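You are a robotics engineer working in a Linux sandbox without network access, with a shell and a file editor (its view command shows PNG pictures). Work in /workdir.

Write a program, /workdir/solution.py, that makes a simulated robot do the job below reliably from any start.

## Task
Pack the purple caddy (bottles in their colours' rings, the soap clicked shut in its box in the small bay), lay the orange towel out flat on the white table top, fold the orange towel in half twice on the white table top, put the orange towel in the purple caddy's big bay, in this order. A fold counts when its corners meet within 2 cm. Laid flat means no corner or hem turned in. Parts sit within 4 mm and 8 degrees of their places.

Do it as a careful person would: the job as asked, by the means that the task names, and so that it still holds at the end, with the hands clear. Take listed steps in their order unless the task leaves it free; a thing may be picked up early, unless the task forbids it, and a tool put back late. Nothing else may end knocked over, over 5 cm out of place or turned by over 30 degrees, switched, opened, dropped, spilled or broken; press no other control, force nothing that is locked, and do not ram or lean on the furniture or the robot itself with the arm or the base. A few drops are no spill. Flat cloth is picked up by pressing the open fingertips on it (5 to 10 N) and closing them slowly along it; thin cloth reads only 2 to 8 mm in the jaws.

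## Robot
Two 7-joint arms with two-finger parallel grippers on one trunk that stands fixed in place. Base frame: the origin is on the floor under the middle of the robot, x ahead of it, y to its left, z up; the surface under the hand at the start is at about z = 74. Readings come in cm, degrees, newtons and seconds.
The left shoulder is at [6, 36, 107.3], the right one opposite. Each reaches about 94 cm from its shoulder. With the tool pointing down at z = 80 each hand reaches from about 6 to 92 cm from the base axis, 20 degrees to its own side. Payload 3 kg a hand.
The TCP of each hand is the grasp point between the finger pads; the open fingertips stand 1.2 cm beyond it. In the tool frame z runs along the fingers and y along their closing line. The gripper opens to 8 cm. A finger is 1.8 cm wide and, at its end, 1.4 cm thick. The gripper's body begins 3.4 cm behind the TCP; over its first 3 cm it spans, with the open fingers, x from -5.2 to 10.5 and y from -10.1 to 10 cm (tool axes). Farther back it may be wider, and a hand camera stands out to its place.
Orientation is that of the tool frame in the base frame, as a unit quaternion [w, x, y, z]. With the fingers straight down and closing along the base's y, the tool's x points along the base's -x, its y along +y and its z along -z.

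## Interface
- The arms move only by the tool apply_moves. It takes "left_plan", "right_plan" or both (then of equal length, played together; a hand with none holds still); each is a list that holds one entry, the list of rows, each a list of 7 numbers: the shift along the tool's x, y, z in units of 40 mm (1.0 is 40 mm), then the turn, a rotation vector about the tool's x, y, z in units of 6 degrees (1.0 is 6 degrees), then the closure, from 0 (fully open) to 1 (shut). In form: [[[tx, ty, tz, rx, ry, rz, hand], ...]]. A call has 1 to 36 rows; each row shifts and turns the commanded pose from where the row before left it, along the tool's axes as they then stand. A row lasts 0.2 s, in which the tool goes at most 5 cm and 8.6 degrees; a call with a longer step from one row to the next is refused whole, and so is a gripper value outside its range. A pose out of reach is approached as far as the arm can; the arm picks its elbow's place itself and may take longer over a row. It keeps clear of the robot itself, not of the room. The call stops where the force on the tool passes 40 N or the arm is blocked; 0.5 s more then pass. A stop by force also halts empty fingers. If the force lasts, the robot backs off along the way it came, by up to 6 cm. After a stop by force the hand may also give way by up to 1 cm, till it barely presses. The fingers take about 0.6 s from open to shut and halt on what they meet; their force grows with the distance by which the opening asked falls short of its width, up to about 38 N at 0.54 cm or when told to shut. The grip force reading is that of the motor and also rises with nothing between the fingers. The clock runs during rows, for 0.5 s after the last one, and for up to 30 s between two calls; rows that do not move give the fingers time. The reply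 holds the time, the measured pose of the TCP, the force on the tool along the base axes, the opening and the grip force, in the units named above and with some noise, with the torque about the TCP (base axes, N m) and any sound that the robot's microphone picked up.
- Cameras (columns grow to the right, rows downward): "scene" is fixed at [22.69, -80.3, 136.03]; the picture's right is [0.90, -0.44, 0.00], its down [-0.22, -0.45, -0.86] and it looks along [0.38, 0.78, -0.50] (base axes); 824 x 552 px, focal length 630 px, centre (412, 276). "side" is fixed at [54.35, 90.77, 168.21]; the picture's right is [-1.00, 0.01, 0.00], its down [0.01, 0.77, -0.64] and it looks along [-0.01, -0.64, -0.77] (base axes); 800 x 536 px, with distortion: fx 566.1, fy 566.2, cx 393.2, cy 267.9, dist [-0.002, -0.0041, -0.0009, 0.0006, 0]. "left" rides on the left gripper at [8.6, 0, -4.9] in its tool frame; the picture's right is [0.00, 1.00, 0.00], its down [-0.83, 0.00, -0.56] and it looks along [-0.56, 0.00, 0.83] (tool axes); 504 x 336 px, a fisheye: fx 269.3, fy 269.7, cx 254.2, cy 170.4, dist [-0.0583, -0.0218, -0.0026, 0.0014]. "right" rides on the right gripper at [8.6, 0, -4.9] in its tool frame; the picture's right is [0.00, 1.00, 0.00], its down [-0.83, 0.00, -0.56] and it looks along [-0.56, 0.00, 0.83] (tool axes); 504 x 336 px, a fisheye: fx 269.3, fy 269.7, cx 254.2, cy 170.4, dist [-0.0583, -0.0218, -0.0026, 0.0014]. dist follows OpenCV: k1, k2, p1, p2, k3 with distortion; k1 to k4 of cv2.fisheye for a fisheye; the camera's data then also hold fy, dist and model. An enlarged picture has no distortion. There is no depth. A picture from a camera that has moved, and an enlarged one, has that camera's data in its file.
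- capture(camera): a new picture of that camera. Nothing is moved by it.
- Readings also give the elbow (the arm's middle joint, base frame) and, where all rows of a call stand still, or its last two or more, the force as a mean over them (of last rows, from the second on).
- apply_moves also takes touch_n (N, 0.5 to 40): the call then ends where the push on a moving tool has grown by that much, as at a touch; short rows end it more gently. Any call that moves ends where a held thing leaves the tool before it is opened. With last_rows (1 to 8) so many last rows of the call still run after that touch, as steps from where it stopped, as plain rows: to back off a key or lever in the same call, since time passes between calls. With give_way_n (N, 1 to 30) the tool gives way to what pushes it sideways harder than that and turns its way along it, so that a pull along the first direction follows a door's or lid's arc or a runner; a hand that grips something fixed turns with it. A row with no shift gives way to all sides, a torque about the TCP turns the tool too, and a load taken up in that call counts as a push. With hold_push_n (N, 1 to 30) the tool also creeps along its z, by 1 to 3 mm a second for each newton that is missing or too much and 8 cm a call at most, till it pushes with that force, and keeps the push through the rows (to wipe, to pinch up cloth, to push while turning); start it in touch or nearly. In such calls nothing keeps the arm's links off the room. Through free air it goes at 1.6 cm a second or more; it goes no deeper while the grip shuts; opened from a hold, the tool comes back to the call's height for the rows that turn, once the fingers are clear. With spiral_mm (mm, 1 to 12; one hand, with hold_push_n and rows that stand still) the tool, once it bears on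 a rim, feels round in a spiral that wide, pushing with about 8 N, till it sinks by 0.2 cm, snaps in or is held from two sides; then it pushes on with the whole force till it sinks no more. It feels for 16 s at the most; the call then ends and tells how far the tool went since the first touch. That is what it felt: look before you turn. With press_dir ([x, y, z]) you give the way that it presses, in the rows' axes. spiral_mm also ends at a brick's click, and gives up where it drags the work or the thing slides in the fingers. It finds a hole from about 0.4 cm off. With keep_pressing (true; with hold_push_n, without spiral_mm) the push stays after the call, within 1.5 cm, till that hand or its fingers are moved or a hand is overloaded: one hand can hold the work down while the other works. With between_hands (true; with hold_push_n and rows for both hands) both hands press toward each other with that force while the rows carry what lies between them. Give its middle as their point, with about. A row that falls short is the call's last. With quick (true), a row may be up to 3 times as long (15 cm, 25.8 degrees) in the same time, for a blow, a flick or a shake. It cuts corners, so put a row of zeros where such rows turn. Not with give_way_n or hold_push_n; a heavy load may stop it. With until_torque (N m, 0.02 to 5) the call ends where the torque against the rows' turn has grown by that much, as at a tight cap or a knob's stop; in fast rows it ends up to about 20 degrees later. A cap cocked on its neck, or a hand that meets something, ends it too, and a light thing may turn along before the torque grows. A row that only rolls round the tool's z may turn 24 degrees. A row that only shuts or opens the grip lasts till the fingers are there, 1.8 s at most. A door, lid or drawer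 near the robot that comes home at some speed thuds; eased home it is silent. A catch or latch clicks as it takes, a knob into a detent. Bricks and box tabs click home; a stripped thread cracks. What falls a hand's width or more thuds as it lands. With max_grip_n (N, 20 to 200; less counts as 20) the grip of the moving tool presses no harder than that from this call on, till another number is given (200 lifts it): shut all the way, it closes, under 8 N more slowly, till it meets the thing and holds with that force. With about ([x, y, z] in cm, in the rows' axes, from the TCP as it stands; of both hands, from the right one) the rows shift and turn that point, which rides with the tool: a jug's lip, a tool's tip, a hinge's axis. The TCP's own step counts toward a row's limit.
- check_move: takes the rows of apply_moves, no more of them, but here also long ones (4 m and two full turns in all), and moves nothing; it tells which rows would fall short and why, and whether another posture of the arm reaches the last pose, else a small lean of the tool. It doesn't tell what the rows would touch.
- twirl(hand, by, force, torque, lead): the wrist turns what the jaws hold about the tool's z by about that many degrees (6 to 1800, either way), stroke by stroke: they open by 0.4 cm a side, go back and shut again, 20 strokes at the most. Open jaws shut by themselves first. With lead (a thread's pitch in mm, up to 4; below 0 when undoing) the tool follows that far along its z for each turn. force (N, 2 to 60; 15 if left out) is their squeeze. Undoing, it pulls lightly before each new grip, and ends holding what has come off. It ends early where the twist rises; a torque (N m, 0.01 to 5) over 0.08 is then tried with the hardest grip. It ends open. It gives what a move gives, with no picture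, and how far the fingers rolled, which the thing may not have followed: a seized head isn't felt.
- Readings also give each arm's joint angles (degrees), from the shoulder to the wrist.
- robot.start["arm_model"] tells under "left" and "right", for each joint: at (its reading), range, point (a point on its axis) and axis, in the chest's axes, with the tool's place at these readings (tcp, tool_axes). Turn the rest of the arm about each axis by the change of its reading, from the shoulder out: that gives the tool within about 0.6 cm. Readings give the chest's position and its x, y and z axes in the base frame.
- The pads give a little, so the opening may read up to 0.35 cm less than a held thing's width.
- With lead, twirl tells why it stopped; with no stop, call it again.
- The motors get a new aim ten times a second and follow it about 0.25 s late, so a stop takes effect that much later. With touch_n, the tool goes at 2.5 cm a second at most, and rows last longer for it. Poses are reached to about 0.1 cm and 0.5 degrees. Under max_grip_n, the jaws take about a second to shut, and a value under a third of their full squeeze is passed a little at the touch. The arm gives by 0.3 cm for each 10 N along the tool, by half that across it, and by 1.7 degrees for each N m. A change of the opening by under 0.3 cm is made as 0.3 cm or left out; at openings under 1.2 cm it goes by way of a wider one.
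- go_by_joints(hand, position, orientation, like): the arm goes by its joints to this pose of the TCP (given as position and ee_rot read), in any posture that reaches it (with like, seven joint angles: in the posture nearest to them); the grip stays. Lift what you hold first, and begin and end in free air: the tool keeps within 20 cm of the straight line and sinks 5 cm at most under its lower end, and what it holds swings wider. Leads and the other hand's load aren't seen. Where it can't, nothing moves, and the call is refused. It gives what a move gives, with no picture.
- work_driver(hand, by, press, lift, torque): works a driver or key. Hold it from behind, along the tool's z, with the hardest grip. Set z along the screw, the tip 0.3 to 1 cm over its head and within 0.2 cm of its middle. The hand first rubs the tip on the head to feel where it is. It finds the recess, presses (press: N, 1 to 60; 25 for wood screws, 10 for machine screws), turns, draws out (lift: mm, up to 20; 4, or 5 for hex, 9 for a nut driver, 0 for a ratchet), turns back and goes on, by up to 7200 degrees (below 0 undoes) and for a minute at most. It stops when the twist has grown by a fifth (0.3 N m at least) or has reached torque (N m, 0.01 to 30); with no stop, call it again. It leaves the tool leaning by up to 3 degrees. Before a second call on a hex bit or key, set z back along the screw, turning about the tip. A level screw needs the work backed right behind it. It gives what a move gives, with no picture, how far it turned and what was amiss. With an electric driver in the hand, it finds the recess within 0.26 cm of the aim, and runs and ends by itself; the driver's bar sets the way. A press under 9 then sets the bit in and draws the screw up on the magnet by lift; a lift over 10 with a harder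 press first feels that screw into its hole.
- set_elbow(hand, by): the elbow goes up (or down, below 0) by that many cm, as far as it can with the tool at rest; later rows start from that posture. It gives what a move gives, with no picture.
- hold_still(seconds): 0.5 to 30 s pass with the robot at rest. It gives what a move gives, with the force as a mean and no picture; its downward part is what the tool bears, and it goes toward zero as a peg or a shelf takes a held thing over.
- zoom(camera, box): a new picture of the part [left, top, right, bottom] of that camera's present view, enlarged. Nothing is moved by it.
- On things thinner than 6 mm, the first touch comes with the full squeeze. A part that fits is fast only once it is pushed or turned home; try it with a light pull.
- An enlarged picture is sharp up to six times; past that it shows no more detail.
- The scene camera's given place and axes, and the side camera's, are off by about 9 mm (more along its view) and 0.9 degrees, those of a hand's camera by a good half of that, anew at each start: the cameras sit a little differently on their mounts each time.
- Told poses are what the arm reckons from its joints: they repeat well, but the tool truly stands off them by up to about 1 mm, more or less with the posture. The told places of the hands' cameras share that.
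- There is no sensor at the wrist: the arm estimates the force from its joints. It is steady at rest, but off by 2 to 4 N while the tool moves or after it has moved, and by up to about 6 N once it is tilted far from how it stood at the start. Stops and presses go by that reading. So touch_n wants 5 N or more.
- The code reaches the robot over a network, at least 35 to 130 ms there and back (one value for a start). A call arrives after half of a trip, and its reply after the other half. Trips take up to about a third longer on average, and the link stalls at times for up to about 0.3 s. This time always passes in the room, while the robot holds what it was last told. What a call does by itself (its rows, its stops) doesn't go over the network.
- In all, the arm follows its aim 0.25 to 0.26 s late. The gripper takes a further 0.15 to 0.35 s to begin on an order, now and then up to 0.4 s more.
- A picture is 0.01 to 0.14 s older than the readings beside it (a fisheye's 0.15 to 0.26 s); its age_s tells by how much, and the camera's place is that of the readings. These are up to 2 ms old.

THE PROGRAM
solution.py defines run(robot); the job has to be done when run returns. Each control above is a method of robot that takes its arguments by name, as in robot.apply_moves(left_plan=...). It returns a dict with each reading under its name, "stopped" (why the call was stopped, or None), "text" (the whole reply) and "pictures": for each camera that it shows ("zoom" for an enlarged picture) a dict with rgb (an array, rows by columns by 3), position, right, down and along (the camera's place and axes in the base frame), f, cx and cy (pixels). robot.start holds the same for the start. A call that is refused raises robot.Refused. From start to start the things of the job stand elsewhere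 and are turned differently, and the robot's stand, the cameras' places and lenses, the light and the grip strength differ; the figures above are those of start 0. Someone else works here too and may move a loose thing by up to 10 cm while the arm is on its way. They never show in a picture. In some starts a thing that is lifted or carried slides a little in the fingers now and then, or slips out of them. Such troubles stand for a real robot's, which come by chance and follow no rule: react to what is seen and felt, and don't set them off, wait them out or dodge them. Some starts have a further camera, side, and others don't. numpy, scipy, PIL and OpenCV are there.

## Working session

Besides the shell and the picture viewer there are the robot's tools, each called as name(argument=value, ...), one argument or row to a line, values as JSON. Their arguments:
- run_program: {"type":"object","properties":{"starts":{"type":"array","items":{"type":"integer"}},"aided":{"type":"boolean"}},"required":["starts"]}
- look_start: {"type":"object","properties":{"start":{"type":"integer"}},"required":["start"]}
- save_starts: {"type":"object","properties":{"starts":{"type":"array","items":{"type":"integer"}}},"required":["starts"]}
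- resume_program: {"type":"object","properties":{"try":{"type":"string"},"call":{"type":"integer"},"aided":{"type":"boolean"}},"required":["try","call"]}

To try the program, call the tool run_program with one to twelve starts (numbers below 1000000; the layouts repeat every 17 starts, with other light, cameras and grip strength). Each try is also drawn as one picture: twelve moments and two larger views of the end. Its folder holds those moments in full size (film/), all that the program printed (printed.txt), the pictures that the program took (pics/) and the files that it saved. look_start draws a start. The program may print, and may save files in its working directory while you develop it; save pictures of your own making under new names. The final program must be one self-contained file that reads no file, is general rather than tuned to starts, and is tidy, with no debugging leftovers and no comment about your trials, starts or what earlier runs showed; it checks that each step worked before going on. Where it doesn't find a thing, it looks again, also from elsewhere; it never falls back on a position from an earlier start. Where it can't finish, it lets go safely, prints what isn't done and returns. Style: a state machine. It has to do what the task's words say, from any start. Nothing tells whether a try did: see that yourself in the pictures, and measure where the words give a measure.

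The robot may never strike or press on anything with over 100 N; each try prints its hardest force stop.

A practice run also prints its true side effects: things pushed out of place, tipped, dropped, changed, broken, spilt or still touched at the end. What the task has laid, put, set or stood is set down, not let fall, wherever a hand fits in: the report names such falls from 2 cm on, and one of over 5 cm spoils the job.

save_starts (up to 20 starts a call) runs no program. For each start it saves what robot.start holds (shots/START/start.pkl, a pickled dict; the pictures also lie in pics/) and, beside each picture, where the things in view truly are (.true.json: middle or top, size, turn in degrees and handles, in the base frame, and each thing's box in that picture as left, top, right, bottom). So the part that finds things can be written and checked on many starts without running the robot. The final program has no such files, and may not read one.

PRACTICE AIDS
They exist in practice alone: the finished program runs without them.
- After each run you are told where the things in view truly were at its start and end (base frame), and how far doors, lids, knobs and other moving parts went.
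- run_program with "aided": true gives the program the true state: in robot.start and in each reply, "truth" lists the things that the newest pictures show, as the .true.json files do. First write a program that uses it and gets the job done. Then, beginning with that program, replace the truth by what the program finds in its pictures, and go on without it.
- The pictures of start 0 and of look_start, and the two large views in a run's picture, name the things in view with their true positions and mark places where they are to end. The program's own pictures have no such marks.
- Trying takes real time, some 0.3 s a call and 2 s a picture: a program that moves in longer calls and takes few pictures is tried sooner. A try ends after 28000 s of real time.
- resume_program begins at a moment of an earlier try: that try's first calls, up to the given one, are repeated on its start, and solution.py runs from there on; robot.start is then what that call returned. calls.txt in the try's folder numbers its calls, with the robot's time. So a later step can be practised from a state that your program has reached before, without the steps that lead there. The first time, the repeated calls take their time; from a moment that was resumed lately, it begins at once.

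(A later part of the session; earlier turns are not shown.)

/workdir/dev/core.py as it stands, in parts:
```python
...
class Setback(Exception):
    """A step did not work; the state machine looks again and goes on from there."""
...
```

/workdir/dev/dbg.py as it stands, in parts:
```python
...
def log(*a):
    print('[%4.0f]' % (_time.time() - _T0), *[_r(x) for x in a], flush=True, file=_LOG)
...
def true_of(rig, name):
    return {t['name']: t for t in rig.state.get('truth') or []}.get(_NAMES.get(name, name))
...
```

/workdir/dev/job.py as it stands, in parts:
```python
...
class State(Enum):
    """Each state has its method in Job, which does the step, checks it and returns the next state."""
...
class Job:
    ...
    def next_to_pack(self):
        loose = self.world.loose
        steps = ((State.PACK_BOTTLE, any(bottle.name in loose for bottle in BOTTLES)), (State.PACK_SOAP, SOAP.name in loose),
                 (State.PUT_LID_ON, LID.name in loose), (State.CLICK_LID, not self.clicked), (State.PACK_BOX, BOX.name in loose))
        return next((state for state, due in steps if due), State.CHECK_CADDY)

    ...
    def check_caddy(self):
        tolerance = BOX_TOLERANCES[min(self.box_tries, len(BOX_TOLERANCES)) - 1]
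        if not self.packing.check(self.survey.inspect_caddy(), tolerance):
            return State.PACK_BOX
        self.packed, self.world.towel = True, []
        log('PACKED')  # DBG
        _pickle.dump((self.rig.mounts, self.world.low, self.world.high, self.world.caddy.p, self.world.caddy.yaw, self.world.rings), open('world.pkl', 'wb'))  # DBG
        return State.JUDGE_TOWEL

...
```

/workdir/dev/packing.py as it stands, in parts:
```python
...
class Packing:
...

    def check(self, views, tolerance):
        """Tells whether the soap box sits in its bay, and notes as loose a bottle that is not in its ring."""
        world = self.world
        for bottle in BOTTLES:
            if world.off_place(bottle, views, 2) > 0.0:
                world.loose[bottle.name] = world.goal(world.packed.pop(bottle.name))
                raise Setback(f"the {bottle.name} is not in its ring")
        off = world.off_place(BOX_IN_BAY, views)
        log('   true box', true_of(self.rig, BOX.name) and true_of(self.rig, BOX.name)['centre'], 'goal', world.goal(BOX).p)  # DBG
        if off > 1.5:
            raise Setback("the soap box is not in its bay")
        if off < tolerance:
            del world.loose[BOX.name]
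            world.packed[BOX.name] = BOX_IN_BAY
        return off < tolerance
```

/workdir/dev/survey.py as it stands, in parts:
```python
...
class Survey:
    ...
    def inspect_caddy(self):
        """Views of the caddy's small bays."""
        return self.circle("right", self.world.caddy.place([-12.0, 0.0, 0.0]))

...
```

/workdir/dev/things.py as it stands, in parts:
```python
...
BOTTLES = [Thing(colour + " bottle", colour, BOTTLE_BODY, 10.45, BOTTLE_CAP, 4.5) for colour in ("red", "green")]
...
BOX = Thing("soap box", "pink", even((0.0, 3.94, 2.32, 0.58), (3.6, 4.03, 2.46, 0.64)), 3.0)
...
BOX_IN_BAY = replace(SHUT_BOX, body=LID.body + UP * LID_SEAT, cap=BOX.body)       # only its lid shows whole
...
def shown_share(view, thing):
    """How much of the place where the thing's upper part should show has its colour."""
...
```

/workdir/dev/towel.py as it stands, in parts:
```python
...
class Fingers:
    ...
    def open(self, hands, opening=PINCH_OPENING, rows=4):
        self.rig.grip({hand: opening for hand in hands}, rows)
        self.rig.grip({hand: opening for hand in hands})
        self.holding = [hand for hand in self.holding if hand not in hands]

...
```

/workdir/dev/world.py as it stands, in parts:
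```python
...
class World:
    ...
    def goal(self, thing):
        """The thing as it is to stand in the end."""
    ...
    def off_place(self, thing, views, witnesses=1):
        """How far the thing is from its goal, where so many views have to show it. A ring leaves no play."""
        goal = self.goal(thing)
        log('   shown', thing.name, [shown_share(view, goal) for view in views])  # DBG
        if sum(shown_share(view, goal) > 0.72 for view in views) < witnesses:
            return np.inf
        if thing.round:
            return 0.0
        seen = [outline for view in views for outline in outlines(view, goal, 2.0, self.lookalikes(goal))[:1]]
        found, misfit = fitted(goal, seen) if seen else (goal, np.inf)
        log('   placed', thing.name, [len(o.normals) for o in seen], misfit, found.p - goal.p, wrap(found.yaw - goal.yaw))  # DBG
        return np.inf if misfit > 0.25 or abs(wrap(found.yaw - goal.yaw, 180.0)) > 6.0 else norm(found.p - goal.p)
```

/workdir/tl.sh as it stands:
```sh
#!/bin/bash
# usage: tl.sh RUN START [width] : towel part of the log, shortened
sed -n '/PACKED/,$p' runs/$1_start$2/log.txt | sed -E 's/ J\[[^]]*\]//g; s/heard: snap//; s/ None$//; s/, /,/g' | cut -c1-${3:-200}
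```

View /tmp/m.png

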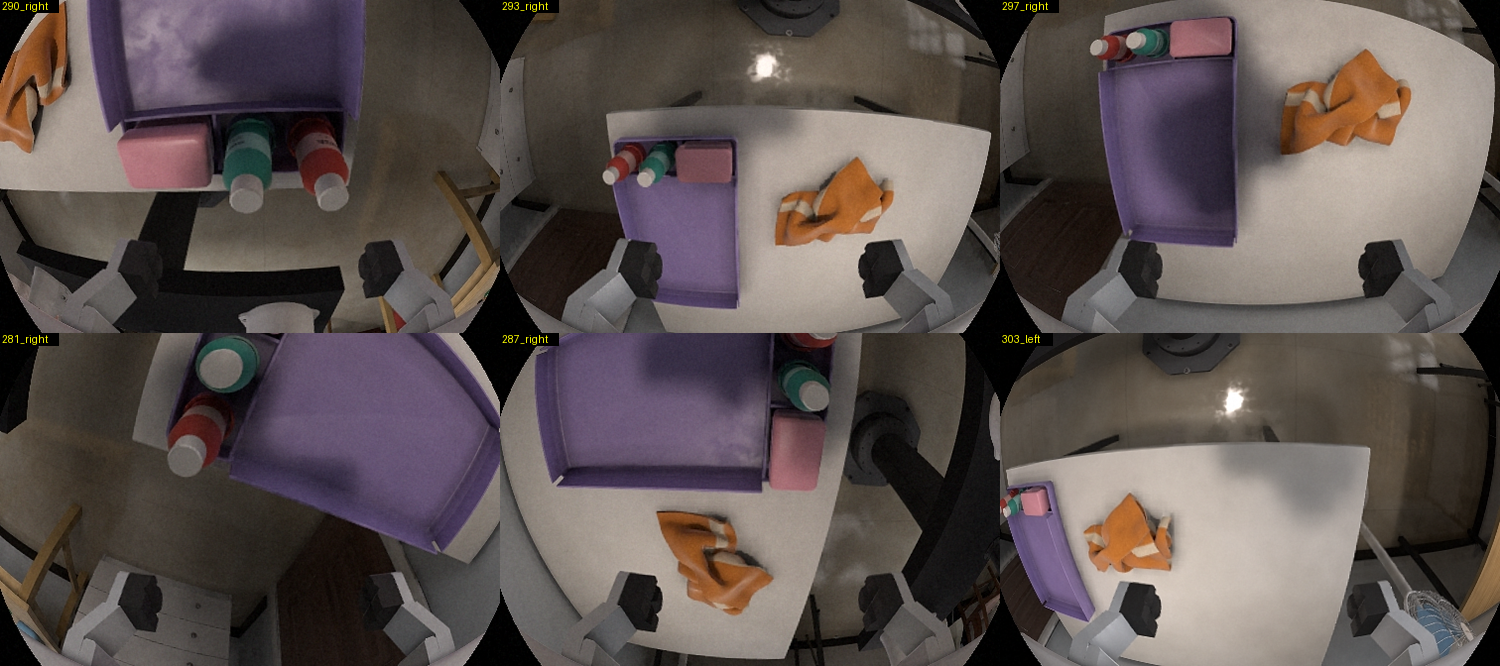

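```bash
cd /workdir; python3 - <<'E'
import re
p='dev/world.py'; s=open(p).read()
s=s.replace("""        if sum(shown_share(view, goal) > 0.72 for view in views) < witnesses:
""","""        if np.mean(sorted(shown_share(view, goal) for view in views)[-witnesses:]) < 0.72:
""")
open(p,'w').write(s)
p='dev/packing.py'; s=open(p).read()
old=s[s.index("    def check(self, views, tolerance):"):]
new='''    def check(self, views, tolerance):
        """Notes which things sit in their places in the caddy, and the others as loose."""
        world = self.world
        offs = {bottle: world.off_place(bottle, views, 2) for bottle in BOTTLES}
        offs[BOX_IN_BAY] = world.off_place(BOX_IN_BAY, views)
        log('   true box', true_of(self.rig, BOX.name) and true_of(self.rig, BOX.name)['centre'], 'goal', world.goal(BOX).p)  # DBG
        for thing, off in offs.items():
            if off < tolerance:
                world.loose.pop(thing.name, None)
                world.packed[thing.name] = thing
            elif world.packed.pop(thing.name, None) is not None:
                world.loose[thing.name] = world.goal(thing)
        strays = [thing.name for thing, off in offs.items() if off > 1.5]
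        if strays:
            raise Setback("not in its place in the caddy: " + ", ".join(strays))
'''
s=s.replace(old,new)
open(p,'w').write(s)
p='dev/job.py'; s=open(p).read()
s=s.replace("""        if not self.packing.check(self.survey.inspect_caddy(), tolerance):
            return State.PACK_BOX
""","""        self.packing.check(self.survey.inspect_caddy(), tolerance)
        if self.world.loose:
            return self.next_to_pack()
""")
open(p,'w').write(s)
E
cat sp.sh; ./sp.sh 060 54 59 | cut -c1-260
```

```text
#!/bin/bash
# short story of the spreading
for s in "${@:2}"; do echo "== $s"; ./tl.sh $1 $s 2000 | python3 -c "
import sys,re
out=[]
for l in sys.stdin:
    l=l[7:].strip()
    if l.startswith('STATE FOLD'): out.append('FOLD')
    elif l.startswith('STATE SMOOTH'): out.append('smooth')
    elif l.startswith('STATE STOW'): out.append('STOW')
    elif l.startswith('cloth'): m=re.match(r'cloth (\d+) share (\S+)',l); out.append('\n [%s:%s]'%m.groups())
    elif l.startswith('tips'): out.append('begin'+('' if l.endswith('hem') else '(hem)'))
    elif l.startswith('pinched'): out.append('p'+','.join(a+b for a,b in re.findall(r'([lr]) \[\S+ F\S+ w(\S+)',l)))
    elif l.startswith('grips'): out.append('f'+l[l.rindex('['):])
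    elif l.startswith('trailing'): out.append('T'+str([round(x) for x in eval(l[l.rindex('['):])[:2]]).replace(' ',''))
    elif l.startswith('stretched'): out.append('S'+l.split()[1])
    elif l.startswith('glance'): out.append('gl'+l.split()[2])
    elif l.startswith('flaps'): out.append('flaps('+' '.join(l.split()[1:4])+')')
    elif l.startswith('set down'): out.append('down')
    elif l.startswith('SETBACK'): out.append('!!'+l[17:60])
print(' '.join(out))
"; done
== 54

 [1:0.23] 
 [2:0.24] begin pr1.44 f[0.17] T[12,13] down 
 [5:0.21] 
 [6:0.19] begin pr1.02 f[0.22] T[25] !!the towel is not where it was') 571.7 l [67 T[25] !!the towel is not where it was') 606.5 l [67 T[25,16] !!the towel is not where it was') 641.1 l [67 T[25,16] !!the towel is not where it was') 675.7 l [67 T[25,16] !!the 
== 59

 [1:0.23] 
 [2:0.23] begin pr0.81 f[0.26] T[32,28] pl0.65 f[0.37] S47.0 gl-0.37 down 
 [7:0.56] flaps(left 1.0 0.85) T[38,27] pr0.72 f[0.28] S47.0 gl-0.2 down 
 [11:0.51] flaps(right -1.0 0.44) T[43,35] pl0.87 f[0.25] S47.0 gl-0.12 down 
 [15:0.53] flaps(left 1.0 0.7) T[35,25] pr0.75 f[0.27] S47.0 gl-0.21 down 
 [19:0.43] flaps(right -1.0 0.54) T[42,18] pl0.81 f[0.25] S47.0 gl-0.09 down 
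 [23:0.51] flaps(left 1.0 0.68) T[37,25] pr0.72 f[0.27] S47.0 gl-0.24 down 
 [27:0.46] flaps(right -1.0 0.55) T[42,38] pl0.85 f[0.21] S47.0 gl-0.19 down 
 [31:0.47] flaps(left 1.0 0.61) T[42] pr0.68 f[0.28] S47.0 gl-0.28 down 
 [35:0.47] flaps(right -1.0 0.7) T[42,25] pl0.7 f[0.26] S47.0 gl0.06 down 
 [39:0.52] flaps(left -1.0 0.74) pr0.48 f[0.29] S37.8 down 
 [41:0.73] 
 [42:0.75] begin pl0.52 f[0.28] T[42] pr0.53 f[0.28] S47.0 gl-0.66 down 
 [47:0.56] flaps(right -1.0 0.66) T[39,26] pl0.64 f[0.26] S47.0 gl-0.0 down 
 [51:0.56] flaps(left 1.0 0.51) T[41,10] pr0.72 f[0.24] !!the left hand did not get to [ 40.3  27.3 1 S47.0 gl0.61 down 
 [55:0.53] flaps(left -1.0 0.47) pr0.42 f[0.27] S38.4 down 
 [57:0.87] 
 [58:0.88] smooth 
 [61:0.95] 
 [62:0.97] smooth 
 [67:0.98] 
 [68:0.99]
```

```bash
cd /workdir; cat tz.py; ls runs/060_start59/t*.png | tr '\n' ' '; python3 tz.py 060 59:{5,6,7,9,10,11,13,14,15,17,18,19}
```

```text
import cv2,sys,glob,numpy as np
ims=[]
for a in sys.argv[2:]:
    s,k=a.split(':')
    f=glob.glob(f'runs/{sys.argv[1]}_start{s}/t{int(k):02d}_*.png')[0]
    im=cv2.imread(f)[130:360,40:380]
    im=cv2.resize(im,None,fx=1.7,fy=1.7,interpolation=cv2.INTER_CUBIC); cv2.putText(im,a,(3,20),0,0.7,(0,0,255),2); ims.append(im)
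while len(ims)%3: ims.append(ims[0]*0)
cv2.imwrite('/tmp/m.png',np.vstack([np.hstack(ims[k:k+3]) for k in range(0,len(ims),3)]))
runs/060_start59/t01_over.png runs/060_start59/t02_over.png runs/060_start59/t03_close.png runs/060_start59/t04_close.png runs/060_start59/t05_close.png runs/060_start59/t06_close.png runs/060_start59/t07_over.png runs/060_start59/t08_close.png runs/060_start59/t09_close.png runs/060_start59/t10_close.png runs/060_start59/t11_over.png runs/060_start59/t12_close.png runs/060_start59/t13_close.png runs/060_start59/t14_close.png runs/060_start59/t15_over.png runs/060_start59/t16_close.png runs/060_start59/t17_close.png runs/060_start59/t18_close.png runs/060_start59/t19_over.png runs/060_start59/t20_close.png runs/060_start59/t21_close.png runs/060_start59/t22_close.png runs/060_start59/t23_over.png runs/060_start59/t24_close.png runs/060_start59/t25_close.png runs/060_start59/t26_close.png runs/060_start59/t27_over.png runs/060_start59/t28_close.png runs/060_start59/t29_close.png runs/060_start59/t30_close.png runs/060_start59/t31_over.png runs/060_start59/t32_close.png runs/060_start59/t33_close.png runs/060_start59/t34_close.png runs/060_start59/t35_over.png runs/060_start59/t36_close.png runs/060_start59/t37_close.png runs/060_start59/t38_close.png runs/060_start59/t39_over.png runs/060_start59/t40_close.png runs/060_start59/t41_over.png runs/060_start59/t42_over.png runs/060_start59/t43_close.png runs/060_start59/t44_close.png runs/060_start59/t45_close.png runs/060_start59/t46_close.png runs/060_start59/t47_over.png runs/060_start59/t48_close.png runs/060_start59/t49_close.png runs/060_start59/t50_close.png runs/060_start59/t51_over.png runs/060_start59/t52_close.png runs/060_start59/t53_close.png runs/060_start59/t54_close.png runs/060_start59/t55_over.png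 runs/060_start59/t56_close.png runs/060_start59/t57_over.png runs/060_start59/t58_over.png runs/060_start59/t59_close.png runs/060_start59/t60_close.png runs/060_start59/t61_over.png runs/060_start59/t62_over.png runs/060_start59/t63_close.png runs/060_start59/t64_close.png runs/060_start59/t65_close.png runs/060_start59/t66_close.png runs/060_start59/t67_over.png runs/060_start59/t68_over.png 
```

View /tmp/m.png

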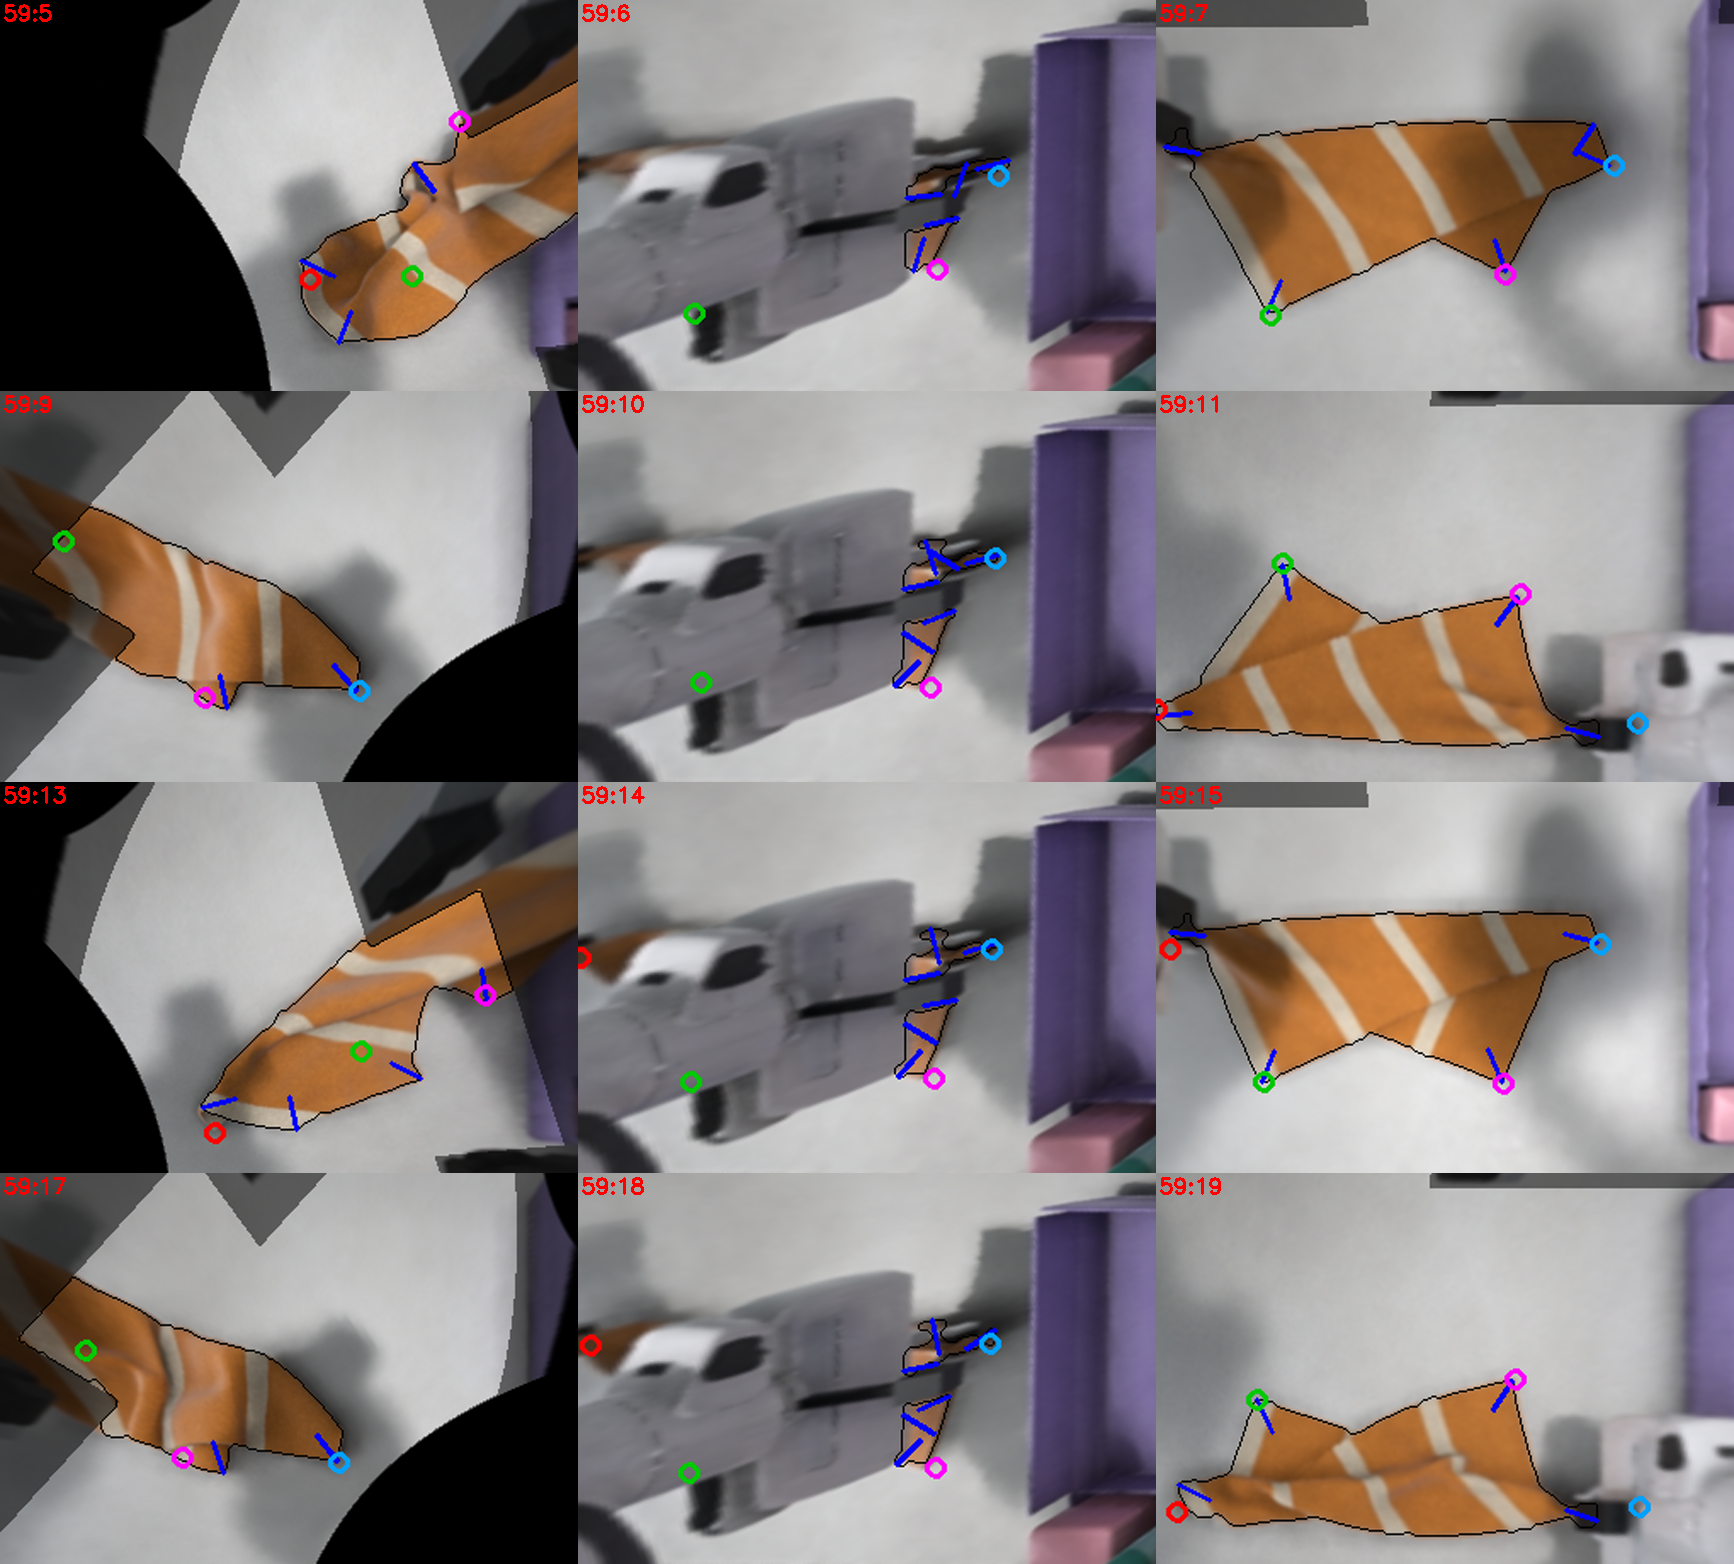

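```bash
cd /workdir; ./sp.sh 060 52 58 51 55 | cut -c1-400; python3 tz.py 060 59:{39,40,42,55,56,58} 54:{2,3,4,6,7,8,9}
```

```text
== 52

 [1:0.26] 
 [2:0.25] begin pr0.41 f[0.22] T[35,34] pl0.51 f[0.29] S47.0 gl0.75 down 
 [7:0.53] flaps(left -1.0 0.29) pr0.17 f[0.29] !!the left hand did not get to [ 38.8  22.3 1 T[44,22] pr0.54 f[0.27] S47.0 gl0.77 down 
 [12:0.54] flaps(right 1.0 0.85) pl0.03 !!the left hand has no hold of the towel') 61 T[40,16] pl0.61 f[0.17] S47.0 gl0.65 down 
 [17:0.53] flaps(right 1.0 0.79) pl0.37 f[0.28] S36.6 down 
 [19:0.83] 
 [20:0.83] smooth !!the towel is not where it was') 752.6 l [66 
 [23:0.83] 
 [24:0.83] smooth !!the towel is not where it was') 773.8 l [66 
 [27:0.83] 
 [28:0.83] begin pl0.48 f[0.28] T[38] pr0.41 f[0.29] S47.0 gl-0.04 down 
 [33:0.55] flaps(right -1.0 -0.85) pl0.54 f[0.28] S36.8 down 
 [35:0.83] 
 [36:0.83] smooth 
 [41:0.94] 
 [42:0.94] smooth 
 [47:0.93] 
 [48:0.93] smooth 
 [53:0.94] 
 [54:0.93] begin(hem) pl0.51,r0.41 f[0.29,0.29] S38.1 down 
 [57:0.86] 
 [58:0.86] smooth 
 [63:0.95] 
 [64:0.94]
== 58

 [1:0.23] 
 [2:0.23] begin pl1.22 f[0.16] T[15,15] down 
 [5:0.24] 
 [6:0.28] begin pl0.84 f[0.3] T[26,22] !!the right hand did not get to [51.9 25.1 93 T[26,23] !!the right hand did not get to [51.5 25.4 93 T[26,24] !!the right hand did not get to [51.1 26.3 93 T[25,25] pr1.25 f[0.25] S29.8 T[23,23] down 
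 [14:0.22] 
 [15:0.21] begin pl1.07 f[0.3] T[14,8] down 
 [18:0.21] 
 [19:0.22] begin pl0.67 f[0.3] T[34,17] pr0.49 f[0.28] S47.0 gl-0.38 down 
 [24:0.58] flaps(right -1.0 -0.71) pl0.41 f[0.3] S37.6 down 
 [26:0.86] 
 [27:0.87] begin(hem) pl0.46,r0.52 f[0.27,0.25] S38.7 down 
 [30:0.92] 
 [31:0.93] smooth 
 [36:0.99] 
 [37:1.01] FOLD pl1.28,r1.22 
 [42:0.5] 
 [43:0.5] FOLD pl1.16 
 [46:0.25] 
 [47:0.25] STOW pr2.06 
 [49:0.2]
== 51

 [1:0.24] 
 [2:0.24] begin pl0.95 f[0.23] T[17,11] down 
 [5:0.21] 
 [6:0.25] begin pl0.85 f[0.29] T[35,29] pr0.48 f[0.29] S43.9 T[35,33] pl1.29 f[0.26] S41.6 T[31,24] pr0.58 f[0.26] S40.2 T[43,17] pl0.71 f[0.27] S47.0 gl0.01 down 
 [17:0.53] flaps(right 1.0 -0.58) T[43] pl0.68 f[0.18] S47.0 gl-0.01 down 
 [21:0.48] flaps(right -1.0 -0.57) pl0.44 f[0.3] S38.8 down 
 [23:0.8] 
 [24:0.83] smooth !!the towel is not where it was') 781.3 l [49 
 [28:0.94] 
 [29:0.96] smooth 
 [32:0.99] 
 [33:1.02] FOLD pl1.29,r0.54 
 [38:0.49] 
 [39:0.5] FOLD pl0.85 
 [42:0.25] 
 [43:0.24] STOW pr1.67 
 [45:0.19]
== 55

 [1:0.24] 
 [2:0.22] begin pr0.51 f[0.21] T[40,37] pl0.48 f[0.27] S47.0 gl0.3 down 
 [7:0.37] flaps(left -1.0 -0.25) T[44,2] pr0.7 f[0.2] S47.0 gl0.5 down 
 [11:0.56] flaps(left -1.0 0.57) pr0.42 f[0.29] S37.6 down 
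 [13:0.82] 
 [14:0.83] smooth !!the towel is not where it was') 578.5 l [48 
 [18:0.92] 
 [19:0.93] smooth 
 [22:0.99] 
 [23:1.0] FOLD pl0.55,r1.06 
 [28:0.49] 
 [29:0.5] FOLD pl0.79 
 [32:0.23] 
 [33:0.25] STOW pr1.67 
 [35:0.19]
```

View /tmp/m.png

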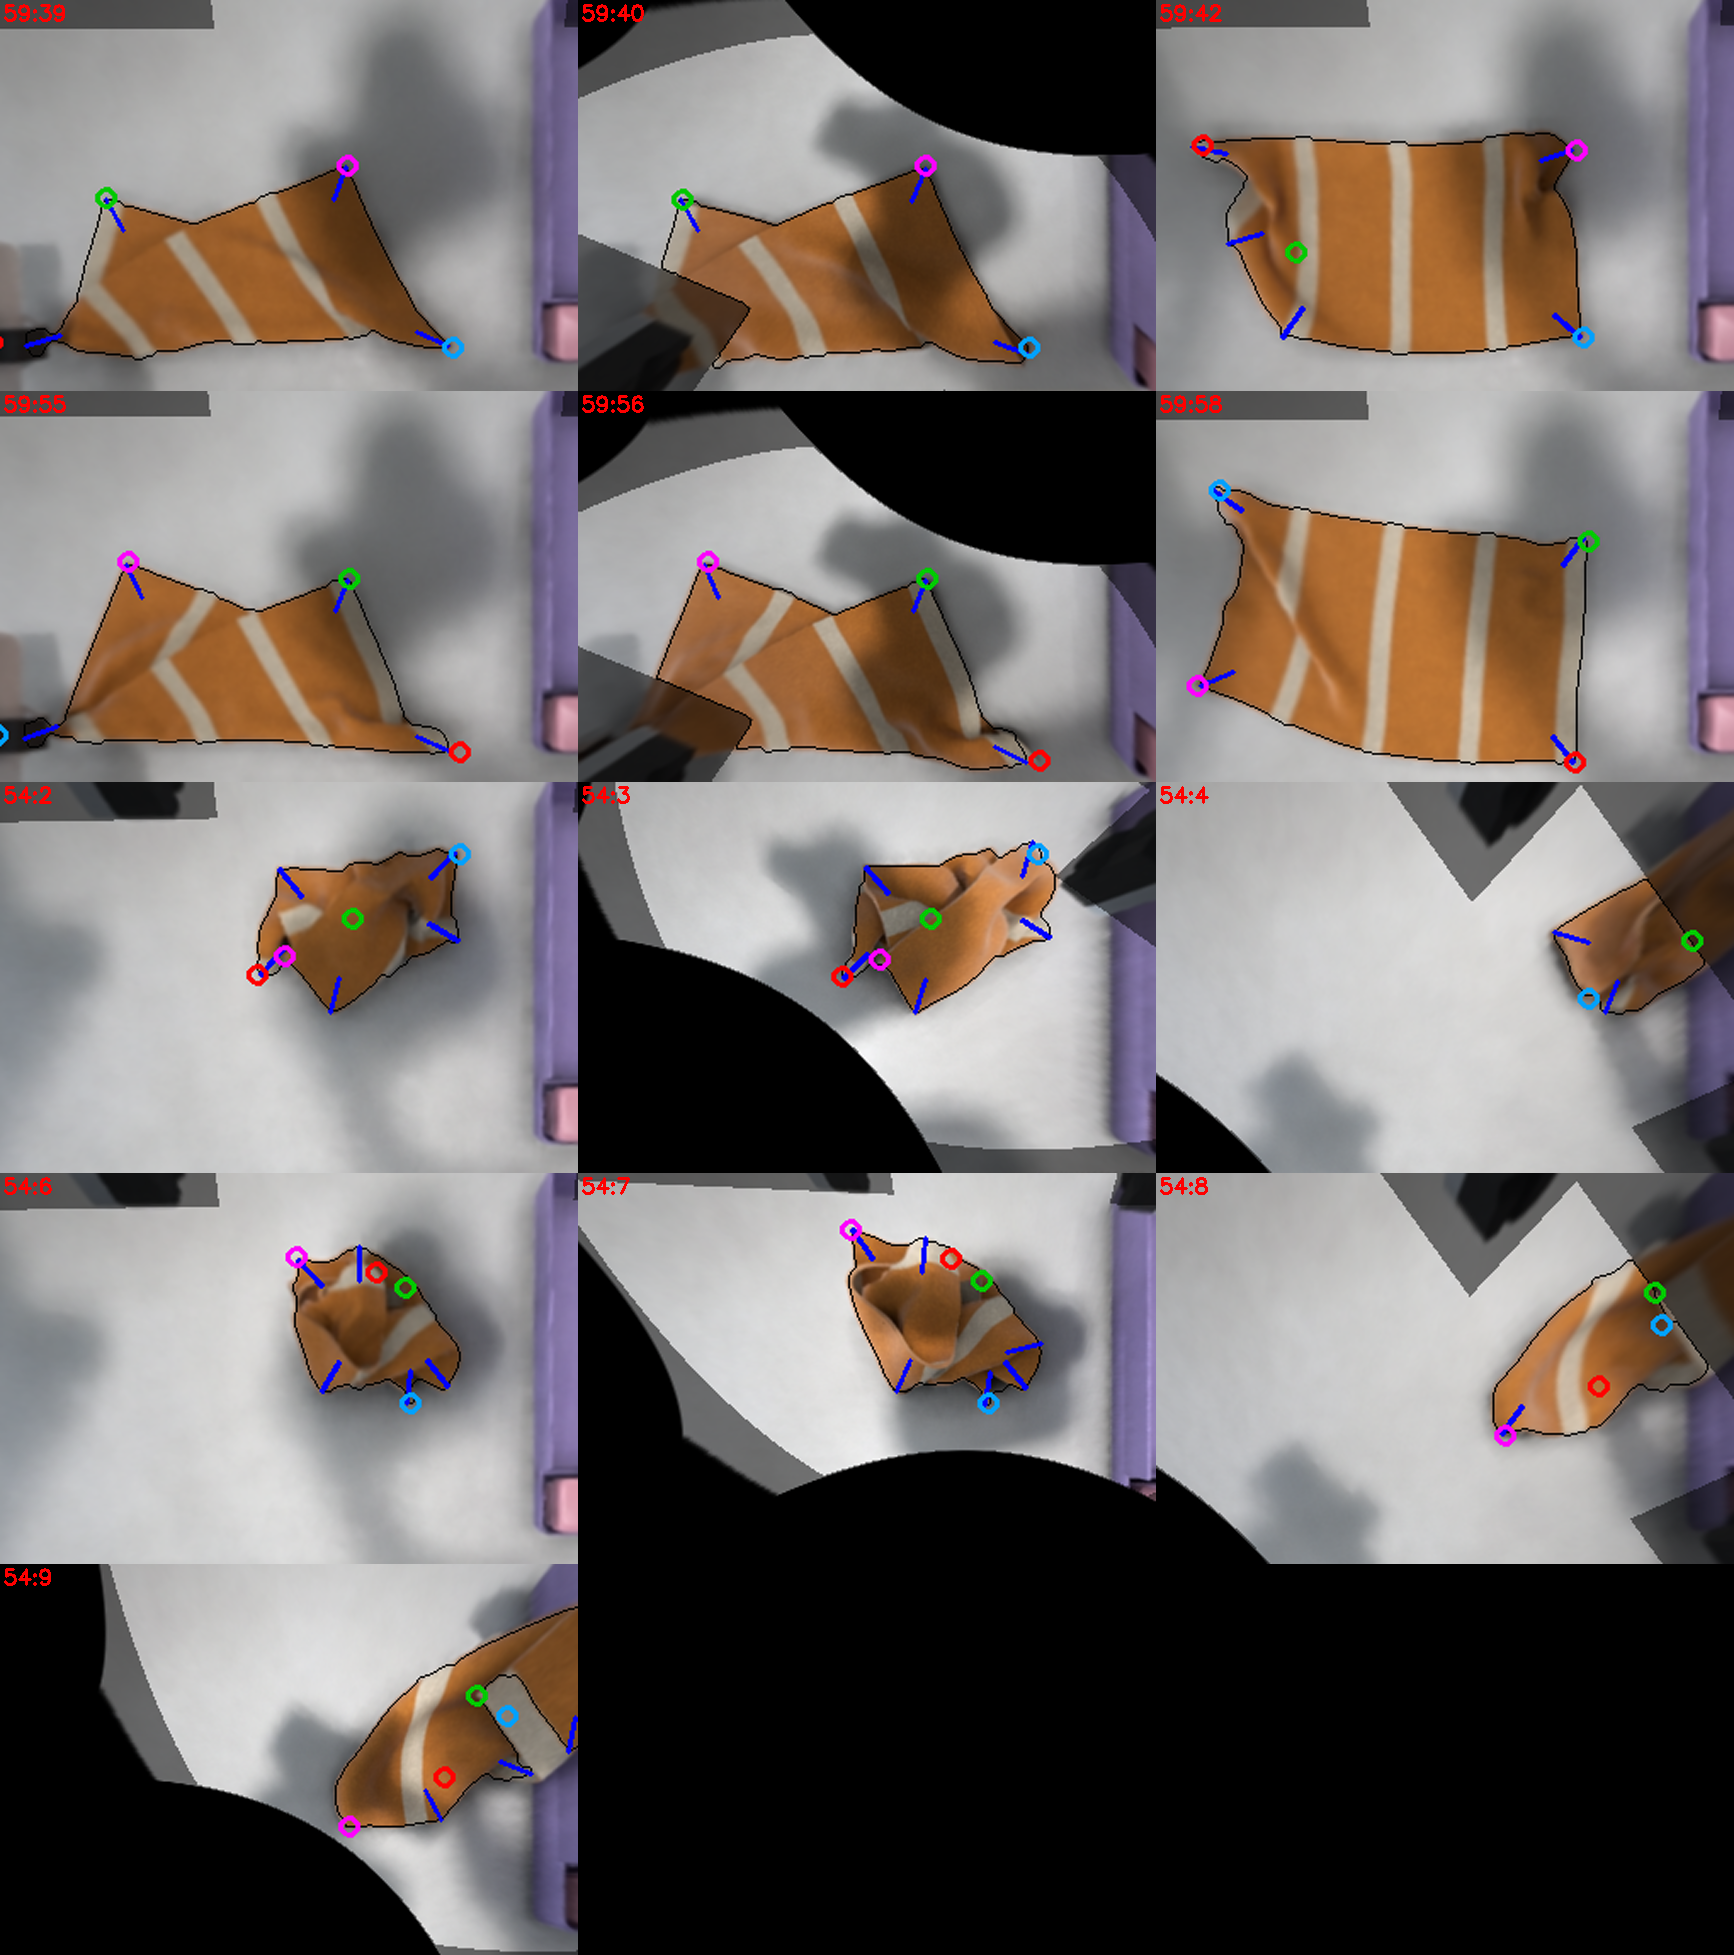

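```bash
cd /workdir; python3 tz.py 060 52:{17,20,21,22,33,36,42,54,58,64} 51:24 55:14
```

```text
(no output)
```

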